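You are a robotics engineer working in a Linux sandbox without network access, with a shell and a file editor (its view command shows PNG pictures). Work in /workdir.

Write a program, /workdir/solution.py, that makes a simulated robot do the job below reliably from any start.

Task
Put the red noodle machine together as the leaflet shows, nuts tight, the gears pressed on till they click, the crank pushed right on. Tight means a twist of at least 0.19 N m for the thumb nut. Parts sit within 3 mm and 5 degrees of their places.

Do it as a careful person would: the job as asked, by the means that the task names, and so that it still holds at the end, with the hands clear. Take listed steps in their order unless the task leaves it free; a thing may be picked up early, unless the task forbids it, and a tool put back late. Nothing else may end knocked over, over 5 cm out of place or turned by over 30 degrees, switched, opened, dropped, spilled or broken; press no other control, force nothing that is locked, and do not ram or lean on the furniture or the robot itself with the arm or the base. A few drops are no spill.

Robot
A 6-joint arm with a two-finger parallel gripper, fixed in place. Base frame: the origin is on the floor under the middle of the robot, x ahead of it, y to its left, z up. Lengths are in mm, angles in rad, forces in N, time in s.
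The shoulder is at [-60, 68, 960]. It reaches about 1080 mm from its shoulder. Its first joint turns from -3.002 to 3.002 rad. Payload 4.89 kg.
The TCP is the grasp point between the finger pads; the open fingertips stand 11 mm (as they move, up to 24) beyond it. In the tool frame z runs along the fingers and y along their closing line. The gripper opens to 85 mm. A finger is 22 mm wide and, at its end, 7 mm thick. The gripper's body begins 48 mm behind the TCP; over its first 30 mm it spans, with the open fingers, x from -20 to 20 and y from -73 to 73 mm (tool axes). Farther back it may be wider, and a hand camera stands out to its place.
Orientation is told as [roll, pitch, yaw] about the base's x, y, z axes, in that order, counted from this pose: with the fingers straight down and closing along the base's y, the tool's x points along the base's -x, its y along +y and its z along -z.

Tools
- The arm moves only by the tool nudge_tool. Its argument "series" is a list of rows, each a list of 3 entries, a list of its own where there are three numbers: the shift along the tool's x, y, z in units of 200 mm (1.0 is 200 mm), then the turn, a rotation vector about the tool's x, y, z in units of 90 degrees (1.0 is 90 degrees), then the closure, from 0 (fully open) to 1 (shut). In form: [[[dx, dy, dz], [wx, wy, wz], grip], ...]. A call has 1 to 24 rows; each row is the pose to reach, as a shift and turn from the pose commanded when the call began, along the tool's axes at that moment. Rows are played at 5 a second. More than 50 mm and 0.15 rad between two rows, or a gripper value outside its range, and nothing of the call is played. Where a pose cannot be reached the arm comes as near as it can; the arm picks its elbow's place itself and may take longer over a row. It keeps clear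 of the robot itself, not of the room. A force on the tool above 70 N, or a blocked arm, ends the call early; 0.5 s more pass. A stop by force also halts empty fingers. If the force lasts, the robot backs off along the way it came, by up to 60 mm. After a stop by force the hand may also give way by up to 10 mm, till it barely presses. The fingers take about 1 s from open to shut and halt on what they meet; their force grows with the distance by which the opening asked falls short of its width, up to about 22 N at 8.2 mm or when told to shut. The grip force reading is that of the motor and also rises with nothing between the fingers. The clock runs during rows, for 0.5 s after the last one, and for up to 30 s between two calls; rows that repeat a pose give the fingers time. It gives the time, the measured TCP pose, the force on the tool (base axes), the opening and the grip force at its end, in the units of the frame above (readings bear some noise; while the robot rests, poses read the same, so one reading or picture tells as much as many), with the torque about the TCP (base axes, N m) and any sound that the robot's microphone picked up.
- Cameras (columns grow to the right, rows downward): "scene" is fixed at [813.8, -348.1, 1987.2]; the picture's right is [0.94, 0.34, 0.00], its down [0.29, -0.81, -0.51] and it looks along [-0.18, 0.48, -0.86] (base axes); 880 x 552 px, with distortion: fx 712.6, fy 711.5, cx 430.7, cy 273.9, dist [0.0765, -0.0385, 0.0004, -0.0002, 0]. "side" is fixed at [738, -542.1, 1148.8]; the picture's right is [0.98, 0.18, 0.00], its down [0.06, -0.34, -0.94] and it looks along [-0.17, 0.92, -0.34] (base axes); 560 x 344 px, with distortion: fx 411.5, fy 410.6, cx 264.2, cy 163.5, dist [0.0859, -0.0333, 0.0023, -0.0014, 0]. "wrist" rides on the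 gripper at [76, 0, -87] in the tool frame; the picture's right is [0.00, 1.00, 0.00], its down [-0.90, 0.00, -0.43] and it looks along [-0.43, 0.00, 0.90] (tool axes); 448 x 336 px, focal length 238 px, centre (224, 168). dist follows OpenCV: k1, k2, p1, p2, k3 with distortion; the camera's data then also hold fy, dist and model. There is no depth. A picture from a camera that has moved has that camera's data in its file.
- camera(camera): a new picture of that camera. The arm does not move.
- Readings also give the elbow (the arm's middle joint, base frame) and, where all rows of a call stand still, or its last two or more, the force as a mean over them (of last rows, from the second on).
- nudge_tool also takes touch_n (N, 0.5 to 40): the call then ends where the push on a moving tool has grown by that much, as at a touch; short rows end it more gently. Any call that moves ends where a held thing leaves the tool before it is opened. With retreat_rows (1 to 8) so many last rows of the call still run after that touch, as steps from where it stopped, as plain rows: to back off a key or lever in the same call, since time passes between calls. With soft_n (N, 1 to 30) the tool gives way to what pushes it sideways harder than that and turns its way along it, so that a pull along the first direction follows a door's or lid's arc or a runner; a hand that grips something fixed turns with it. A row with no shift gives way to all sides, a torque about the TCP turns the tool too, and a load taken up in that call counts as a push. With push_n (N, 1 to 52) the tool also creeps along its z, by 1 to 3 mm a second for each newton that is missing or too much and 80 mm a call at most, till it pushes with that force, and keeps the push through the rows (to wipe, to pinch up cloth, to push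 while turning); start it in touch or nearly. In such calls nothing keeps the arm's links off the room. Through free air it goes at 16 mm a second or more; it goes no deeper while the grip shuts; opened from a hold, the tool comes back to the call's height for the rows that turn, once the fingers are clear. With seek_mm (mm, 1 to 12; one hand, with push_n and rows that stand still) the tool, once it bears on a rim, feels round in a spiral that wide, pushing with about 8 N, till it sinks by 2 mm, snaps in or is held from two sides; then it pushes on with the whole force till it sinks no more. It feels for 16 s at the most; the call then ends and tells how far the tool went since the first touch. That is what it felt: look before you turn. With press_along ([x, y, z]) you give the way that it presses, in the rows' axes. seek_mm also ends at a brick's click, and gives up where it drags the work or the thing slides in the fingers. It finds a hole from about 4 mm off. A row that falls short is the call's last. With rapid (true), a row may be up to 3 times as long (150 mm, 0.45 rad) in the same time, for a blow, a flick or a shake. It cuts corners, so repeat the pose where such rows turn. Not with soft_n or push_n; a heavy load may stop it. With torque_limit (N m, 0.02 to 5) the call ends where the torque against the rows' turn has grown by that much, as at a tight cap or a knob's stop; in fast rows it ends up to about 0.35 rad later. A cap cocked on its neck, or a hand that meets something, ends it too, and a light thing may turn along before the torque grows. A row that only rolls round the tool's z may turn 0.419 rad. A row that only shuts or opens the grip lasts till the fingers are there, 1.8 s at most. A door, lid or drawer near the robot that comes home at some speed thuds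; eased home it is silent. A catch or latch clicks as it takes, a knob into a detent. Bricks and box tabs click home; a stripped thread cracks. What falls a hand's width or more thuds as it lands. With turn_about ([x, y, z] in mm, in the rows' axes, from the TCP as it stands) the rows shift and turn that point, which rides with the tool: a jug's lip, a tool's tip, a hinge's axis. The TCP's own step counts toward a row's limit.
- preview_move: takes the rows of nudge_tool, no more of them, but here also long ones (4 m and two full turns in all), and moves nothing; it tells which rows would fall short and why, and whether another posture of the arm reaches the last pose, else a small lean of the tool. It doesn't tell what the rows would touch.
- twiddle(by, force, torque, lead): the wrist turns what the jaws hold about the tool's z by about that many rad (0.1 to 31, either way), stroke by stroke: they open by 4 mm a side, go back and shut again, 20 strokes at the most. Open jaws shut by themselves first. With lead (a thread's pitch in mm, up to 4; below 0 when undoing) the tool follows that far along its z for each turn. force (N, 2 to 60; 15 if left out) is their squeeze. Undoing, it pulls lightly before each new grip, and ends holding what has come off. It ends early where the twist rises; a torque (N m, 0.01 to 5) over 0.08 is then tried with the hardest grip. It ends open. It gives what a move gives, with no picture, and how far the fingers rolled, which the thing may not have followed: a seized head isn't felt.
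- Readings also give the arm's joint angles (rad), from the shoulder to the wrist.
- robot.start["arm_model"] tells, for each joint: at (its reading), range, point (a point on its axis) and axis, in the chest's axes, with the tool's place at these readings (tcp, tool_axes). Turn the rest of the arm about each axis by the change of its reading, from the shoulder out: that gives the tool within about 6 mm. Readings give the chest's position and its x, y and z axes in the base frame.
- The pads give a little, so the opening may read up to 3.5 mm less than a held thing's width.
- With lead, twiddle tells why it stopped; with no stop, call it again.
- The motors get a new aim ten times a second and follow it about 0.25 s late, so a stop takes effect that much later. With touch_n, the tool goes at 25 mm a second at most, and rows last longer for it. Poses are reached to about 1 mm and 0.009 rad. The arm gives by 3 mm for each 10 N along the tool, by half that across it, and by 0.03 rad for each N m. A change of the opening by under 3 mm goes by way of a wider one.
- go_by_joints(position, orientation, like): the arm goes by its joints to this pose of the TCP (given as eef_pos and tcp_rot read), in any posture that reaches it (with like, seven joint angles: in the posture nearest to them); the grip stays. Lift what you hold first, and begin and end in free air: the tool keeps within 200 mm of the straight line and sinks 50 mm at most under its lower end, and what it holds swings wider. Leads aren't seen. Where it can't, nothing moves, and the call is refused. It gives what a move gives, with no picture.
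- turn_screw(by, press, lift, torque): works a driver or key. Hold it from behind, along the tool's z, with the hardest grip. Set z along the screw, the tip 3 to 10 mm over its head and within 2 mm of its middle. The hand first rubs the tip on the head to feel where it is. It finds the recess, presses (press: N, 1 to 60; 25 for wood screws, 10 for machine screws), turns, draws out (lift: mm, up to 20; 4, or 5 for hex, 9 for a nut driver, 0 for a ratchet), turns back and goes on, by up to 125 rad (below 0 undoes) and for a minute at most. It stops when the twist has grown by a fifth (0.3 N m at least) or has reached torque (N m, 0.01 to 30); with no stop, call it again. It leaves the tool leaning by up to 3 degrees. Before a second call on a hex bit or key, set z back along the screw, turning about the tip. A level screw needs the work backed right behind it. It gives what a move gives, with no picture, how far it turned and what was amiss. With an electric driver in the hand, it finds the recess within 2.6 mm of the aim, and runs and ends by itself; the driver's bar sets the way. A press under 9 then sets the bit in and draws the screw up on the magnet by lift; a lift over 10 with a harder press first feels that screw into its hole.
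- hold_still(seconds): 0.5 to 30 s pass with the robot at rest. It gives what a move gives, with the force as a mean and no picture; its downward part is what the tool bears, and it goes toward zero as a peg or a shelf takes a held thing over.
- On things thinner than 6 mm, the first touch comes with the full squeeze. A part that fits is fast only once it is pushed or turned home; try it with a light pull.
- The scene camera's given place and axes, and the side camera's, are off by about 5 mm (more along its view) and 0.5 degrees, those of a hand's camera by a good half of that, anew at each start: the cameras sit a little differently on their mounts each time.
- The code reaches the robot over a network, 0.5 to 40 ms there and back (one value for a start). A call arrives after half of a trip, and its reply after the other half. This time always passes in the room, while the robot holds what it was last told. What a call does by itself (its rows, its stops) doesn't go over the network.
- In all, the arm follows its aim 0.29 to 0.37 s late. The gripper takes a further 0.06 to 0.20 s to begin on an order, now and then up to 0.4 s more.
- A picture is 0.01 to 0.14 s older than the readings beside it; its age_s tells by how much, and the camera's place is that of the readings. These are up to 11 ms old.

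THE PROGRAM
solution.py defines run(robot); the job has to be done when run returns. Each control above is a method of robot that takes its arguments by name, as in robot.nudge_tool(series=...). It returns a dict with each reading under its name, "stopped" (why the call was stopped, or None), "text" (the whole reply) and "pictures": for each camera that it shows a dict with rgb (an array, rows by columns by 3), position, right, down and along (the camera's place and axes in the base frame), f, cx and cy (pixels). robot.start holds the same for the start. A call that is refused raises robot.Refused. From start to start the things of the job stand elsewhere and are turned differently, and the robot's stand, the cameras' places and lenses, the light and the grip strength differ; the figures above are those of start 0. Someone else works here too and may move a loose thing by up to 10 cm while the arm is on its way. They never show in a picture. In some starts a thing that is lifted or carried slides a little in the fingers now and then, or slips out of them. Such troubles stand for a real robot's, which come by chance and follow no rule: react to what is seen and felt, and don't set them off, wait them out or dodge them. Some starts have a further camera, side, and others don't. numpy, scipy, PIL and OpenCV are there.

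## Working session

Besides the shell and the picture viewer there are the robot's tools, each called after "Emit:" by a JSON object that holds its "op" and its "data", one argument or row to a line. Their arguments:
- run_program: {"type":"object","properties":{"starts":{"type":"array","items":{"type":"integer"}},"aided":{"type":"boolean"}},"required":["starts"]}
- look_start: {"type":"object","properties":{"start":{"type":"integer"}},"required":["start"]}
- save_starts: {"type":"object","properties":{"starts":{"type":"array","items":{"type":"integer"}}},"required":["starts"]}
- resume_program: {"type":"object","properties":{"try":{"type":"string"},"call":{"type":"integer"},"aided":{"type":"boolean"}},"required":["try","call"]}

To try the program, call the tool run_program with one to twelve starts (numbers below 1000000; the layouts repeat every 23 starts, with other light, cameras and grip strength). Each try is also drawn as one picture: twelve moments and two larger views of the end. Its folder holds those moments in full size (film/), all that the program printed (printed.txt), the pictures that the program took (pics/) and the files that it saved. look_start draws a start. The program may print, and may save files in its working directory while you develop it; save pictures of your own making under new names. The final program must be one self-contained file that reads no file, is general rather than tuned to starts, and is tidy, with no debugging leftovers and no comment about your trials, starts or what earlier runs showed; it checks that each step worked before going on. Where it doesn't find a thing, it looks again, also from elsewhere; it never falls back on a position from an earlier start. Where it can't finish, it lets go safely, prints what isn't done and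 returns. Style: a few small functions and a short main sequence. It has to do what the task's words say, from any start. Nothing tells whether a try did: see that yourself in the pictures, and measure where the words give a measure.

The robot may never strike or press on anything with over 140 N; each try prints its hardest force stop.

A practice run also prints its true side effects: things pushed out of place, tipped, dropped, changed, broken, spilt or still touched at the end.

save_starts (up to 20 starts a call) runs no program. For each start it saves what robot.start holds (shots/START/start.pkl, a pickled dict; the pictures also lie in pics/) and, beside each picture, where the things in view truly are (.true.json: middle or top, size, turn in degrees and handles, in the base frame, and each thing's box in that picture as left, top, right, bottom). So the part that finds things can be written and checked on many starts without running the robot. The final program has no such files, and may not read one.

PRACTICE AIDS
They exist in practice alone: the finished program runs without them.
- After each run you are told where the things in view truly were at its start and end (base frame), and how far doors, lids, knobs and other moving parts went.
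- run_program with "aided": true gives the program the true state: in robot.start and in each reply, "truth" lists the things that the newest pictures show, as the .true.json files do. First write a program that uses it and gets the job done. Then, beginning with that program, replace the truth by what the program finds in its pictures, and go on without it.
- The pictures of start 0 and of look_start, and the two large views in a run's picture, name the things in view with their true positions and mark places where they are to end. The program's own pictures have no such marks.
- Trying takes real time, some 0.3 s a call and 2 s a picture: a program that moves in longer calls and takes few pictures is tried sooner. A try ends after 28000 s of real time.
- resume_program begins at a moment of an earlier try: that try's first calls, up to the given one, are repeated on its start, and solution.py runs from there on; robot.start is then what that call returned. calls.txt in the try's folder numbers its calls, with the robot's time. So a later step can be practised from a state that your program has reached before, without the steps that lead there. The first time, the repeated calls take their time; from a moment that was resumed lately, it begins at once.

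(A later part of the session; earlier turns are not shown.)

```bash
cd /workdir && for n in 2 0 7; do grep -hE "^  (at|pushed)" runs/013_start$n/log.txt | grep -v nut | tr -s ' ' | cut -c1-150 | paste - - | cut -c1-200 | head -14; echo; done
```

```text
 at wiper [-0.1 0.1 3.6 -0.2 0.2 0.2] tilt 1	 pushed [-0.2 -0.1 3.1 -0. 0.7 0.1] [1.3, -1.5, 4.5] [0.05, -0.27, 0.0]
 at wiper [-1.3 0.5 4.9 0.2 0.3 0. ] tilt 0	 pushed [-1.4 0.5 2.8 0.2 0.6 0. ] [-1.5, 1.4, 4.6] [0.06, -0.19, -0.01]
 at drive roller [-0.6 0.2 1.8 0.2 0.8 -0.1] tilt 1	 pushed [-0.5 0.3 1.7 0.2 0.6 -0.1] [0.4, -0.5, 3.2] [0.09, -0.29, 0.0]
 at smooth roller [-0.4 0.5 23. 0.3 -0.5 0.2] tilt 50	 pushed [-0.2 1.2 4.7 0.4 -0. 0.5] [2.2, -2.8, -1.7] [-0.06, 0.09, 0.26]
 at smooth roller [ 0.4 0.5 33.3 -0.1 0.1 -0.4] tilt 50	 pushed [-0.1 1.5 20.4 -0.1 -0.4 0.1] [6.6, -0.4, 1.0] [-0.05, 0.21, 0.15]
 at smooth roller [-0.9 0.5 22.5 0.2 -0.2 0.1] tilt 50	 pushed [-0.8 1.1 1.2 -0.1 -0.4 0.3] [0.2, -2.9, 0.0] [-0.09, 0.18, 0.22]
 at ribbed roller [ 0.3 0.4 31. -0.2 -0.1 -0. ] tilt 35	 pushed [-0.1 0.1 14.4 -0.2 -0.1 -0. ] [5.0, 0.8, -0.6] [-0.03, 0.01, 0.02]
 at ribbed roller [-0.2 -0.4 30.7 0.3 -0.1 -0.4] tilt 35	 pushed [-0.2 -1.9 27.9 -0. -0.4 -0.4] [4.8, 5.1, 1.8] [0.01, 0.17, -0.22]
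 at ribbed roller [-1. 0.3 0.4 -0.2 -0.2 0.1] tilt 35	 pushed [-1.4 0.5 0.1 -0.3 -0.4 0.2] [-1.3, 1.8, 2.0] [0.03, 0.02, 0.11]
 at ribbed roller [-0.1 0. 4.6 0.2 -0.2 0. ] tilt 45	 pushed [-0. 0.2 -0. 0.1 -0.5 0.1] [0.6, 0.4, -0.4] [-0.04, 0.08, 0.0]
 at bar [-0.4 -0.2 0.5 0.2 -0.3 -0.1] tilt 0	 pushed [-0.4 -0.2 0.5 0.2 -0.3 -0.1] [-0.2, 1.6, 4.3] [0.07, 0.08, 0.01]
 at bar [-0.1 0.3 0.6 0.5 -0.2 -0. ] tilt 4	 pushed [-0.2 0.1 -1.6 0.5 -0.3 -0. ] [-1.1, 0.1, 5.3] [-0.27, -0.07, 0.01]
 pushed [ 0.2 -0.2 7.3 -0.1 -0.2 -0.2] [-2.2, -2.5, 4.7] [-0.06, 0.04, 0.01]	 pushed [-0.4 0.7 17.7 0.2 0. -0.2] [-0.7, 1.5, 3.7] [0.0, 0.02, 0.0]
 pushed [ 1.3 -0.3 17.5 -0.2 0.2 -0.3] [0.3, 0.6, 5.0] [0.02, -0.01, 0.0]	 pushed [-1.4 0.6 17.5 0.3 -0.1 0.1] [-0.4, 0.9, 5.0] [-0.03, 0.02, 0.02]

 at wiper [ 0.3 -0.3 1.5 0.1 -0. -0. ] tilt 0	 pushed [ 0.3 -0.3 0.2 -0. 0.1 -0. ] [0.9, -0.4, 3.7] [0.07, -0.12, 0.11]
 at wiper [ 0.8 0.4 25.5 -0.1 0.1 -0.1] tilt 1	 pushed [ 0.7 0.4 16. 0.2 0.2 0.3] [-6.6, -5.5, 3.0] [-0.1, 0.12, 0.03]
 at wiper [ 0.8 0.3 -0.1 -0.3 -0. 0. ] tilt 1	 pushed [ 0.7 0.5 -0.2 -0.3 -0. 0. ] [-5.3, -2.9, 3.7] [0.07, -0.04, 0.03]
 at drive roller [-0.5 0.8 30.9 0.1 0.3 -0. ] tilt 0	 pushed [-0.4 0.3 6.3 0. 0.1 -0. ] [-3.6, -1.7, -1.3] [-0.02, 0.06, 0.07]
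 at drive roller [ 0.4 0.3 1.7 0.1 0.3 -0. ] tilt 0	 pushed [ 0.2 0.3 1.7 0.1 0.3 -0. ] [-0.7, -0.8, 1.9] [0.09, -0.06, 0.02]
 at smooth roller [ 0.8 0.2 20.2 0. 0.1 -0. ] tilt 44	 pushed [ 0.1 0.5 1.3 0. 0.1 -0. ] [2.7, -3.1, -2.1] [-0.02, -0.11, -0.07]
 at ribbed roller [-0.4 0.5 0. -0.2 0.1 0. ] tilt 35	 pushed [-0.3 0.5 -0.1 -0.2 0.1 0. ] [-0.2, -0.3, 2.2] [0.13, -0.11, 0.03]
 at ribbed roller [-0.3 0.7 -0.3 -0. -0.2 0.4] tilt 49	 pushed [-0.3 0.7 -0.2 -0.2 -0.2 0.4] [-0.7, 0.5, 2.8] [-0.08, 0.16, -0.05]
 at bar [ 0.1 -0.2 -0.5 -0.1 0. -0.1] tilt 2	 pushed [-0. 0.1 -2.1 0. 0. 0. ] [-0.8, -0.4, 5.4] [-0.12, -0.01, 0.02]
 at bar [ 0.1 -0.5 -0.1 0.3 0.1 -0. ] tilt 20	 pushed [ 0.1 -0.5 -0.1 0.3 -0.1 -0.1] [-0.8, 0.0, 5.5] [-0.11, -0.04, 0.03]
 pushed [ 0.1 -0.6 6.5 0. -0. 0.1] [-0.1, -0.5, 3.9] [0.0, 0.02, -0.01]	 pushed [-0.4 0.2 17.8 0.2 0.2 0.1] [-0.9, -0.9, 4.5] [0.01, 0.04, 0.01]
 pushed [ 1.1 -0.2 17.5 -0. -0.3 0.1] [-1.0, 0.2, 5.4] [0.0, -0.02, 0.0]	 pushed [-1.2 0.5 17.5 0.2 0.2 -0. ] [0.3, 0.0, 3.1] [0.02, 0.04, -0.02]
 pushed [-0.4 1.2 17. -0. -0.3 -0. ] [-1.5, -0.4, 4.8] [0.0, 0.04, -0.02]	 pushed [-0.4 -0.5 17.2 0.2 0. -0. ] [-1.2, -0.9, 3.6] [0.0, 0.04, 0.0]
 pushed [ 2.6 0.2 17.1 0.1 0.1 0.4] [0.1, -0.1, 5.4] [-0.02, -0.03, -0.02]	 pushed [-3.1 -0.4 17. 0.1 0. -0.2] [-0.6, 0.2, 4.9] [0.0, 0.01, -0.01]

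 at wiper [ 0.5 -0.2 2.7 -0. 0.4 0.1] tilt 1	 pushed [ 0.6 -0.1 2.6 -0. 0.4 0.1] [0.1, 0.0, 4.9] [0.0, 0.04, -0.05]
 at wiper [-1.2 -0.3 0.2 -0.2 0.1 -0.1] tilt 0	 pushed [-1.2 -0.3 0.2 -0.1 -0. -0.1] [-0.9, -2.3, 4.2] [-0.02, -0.02, 0.01]
 at drive roller [-0.6 0.5 2.9 -0.1 0.1 -0. ] tilt 1	 pushed [-0.4 0.4 1.4 0.1 0.1 -0. ] [-0.8, 3.5, 1.8] [0.17, -0.04, 0.02]
 at smooth roller [-0.3 0.8 8.5 0.2 -0.1 -0. ] tilt 45	 pushed [-0.7 0.7 1. 0.1 -0.1 -0. ] [1.4, -3.2, 1.7] [-0.02, 0.03, -0.04]
 at ribbed roller [-0.5 -0. 0.2 -0. 0. -0. ] tilt 40	 pushed [-0.5 -0. 0.2 -0.1 0. -0. ] [-0.6, 0.8, 3.6] [0.03, 0.0, -0.12]
 at ribbed roller [-0.1 0.1 0.7 -0.1 -0.1 -0.3] tilt 45	 pushed [-0.3 0.4 -0. -0.2 0.1 -0.1] [-0.3, 0.4, 0.3] [0.08, -0.07, 0.04]
 at bar [ 0.2 0.7 21.8 0.2 0. 0.2] tilt 1	 pushed [ 0.8 0.7 0.2 0.3 -0.1 0.2] [-0.9, 0.6, 4.4] [-0.06, -0.07, -0.04]
 at bar [-0.4 -0.6 -0.3 0.3 -0.2 0. ] tilt 0	 pushed [-0.4 -0.5 -0.3 0.3 -0.1 0. ] [-1.6, -0.5, 2.7] [-0.02, -0.04, 0.05]
 pushed [-0.1 0. 6.8 0.5 0.1 0.2] [3.0, -3.3, 5.7] [0.02, -0.04, -0.01]	 pushed [-0. -0.5 7.1 0.1 -0.1 -0.1] [2.3, 0.1, 5.3] [-0.07, -0.04, 0.06]
 pushed [ 0.9 -0.3 11.6 -0.2 0.2 0. ] [0.2, 0.2, 2.8] [-0.01, -0.01, 0.0]	 pushed [ 1.1 0.9 11.3 -0.1 0.2 0. ] [-0.5, 1.3, 5.1] [0.03, 0.03, -0.01]
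 pushed [-1.1 1.2 11.6 0.1 -0.2 0. ] [-0.8, 0.9, 4.4] [0.05, 0.05, 0.02]	 pushed [-0.1 0.9 11.7 0.1 -0.2 0. ] [-0.1, 1.3, 3.1] [0.01, 0.03, -0.02]
 pushed [-0.5 -0.4 11.8 0.2 0.3 0.2] [1.3, 0.0, 3.6] [-0.03, -0.07, 0.02]	 pushed [ 2.3 0.8 11.5 0.1 0.2 0. ] [-0.8, 1.7, 4.3] [0.02, 0.0, -0.01]
 pushed [-3.4 -0.1 11.7 0. 0.1 0.2] [-1.0, 1.0, 4.3] [0.04, 0.06, 0.02]	
```

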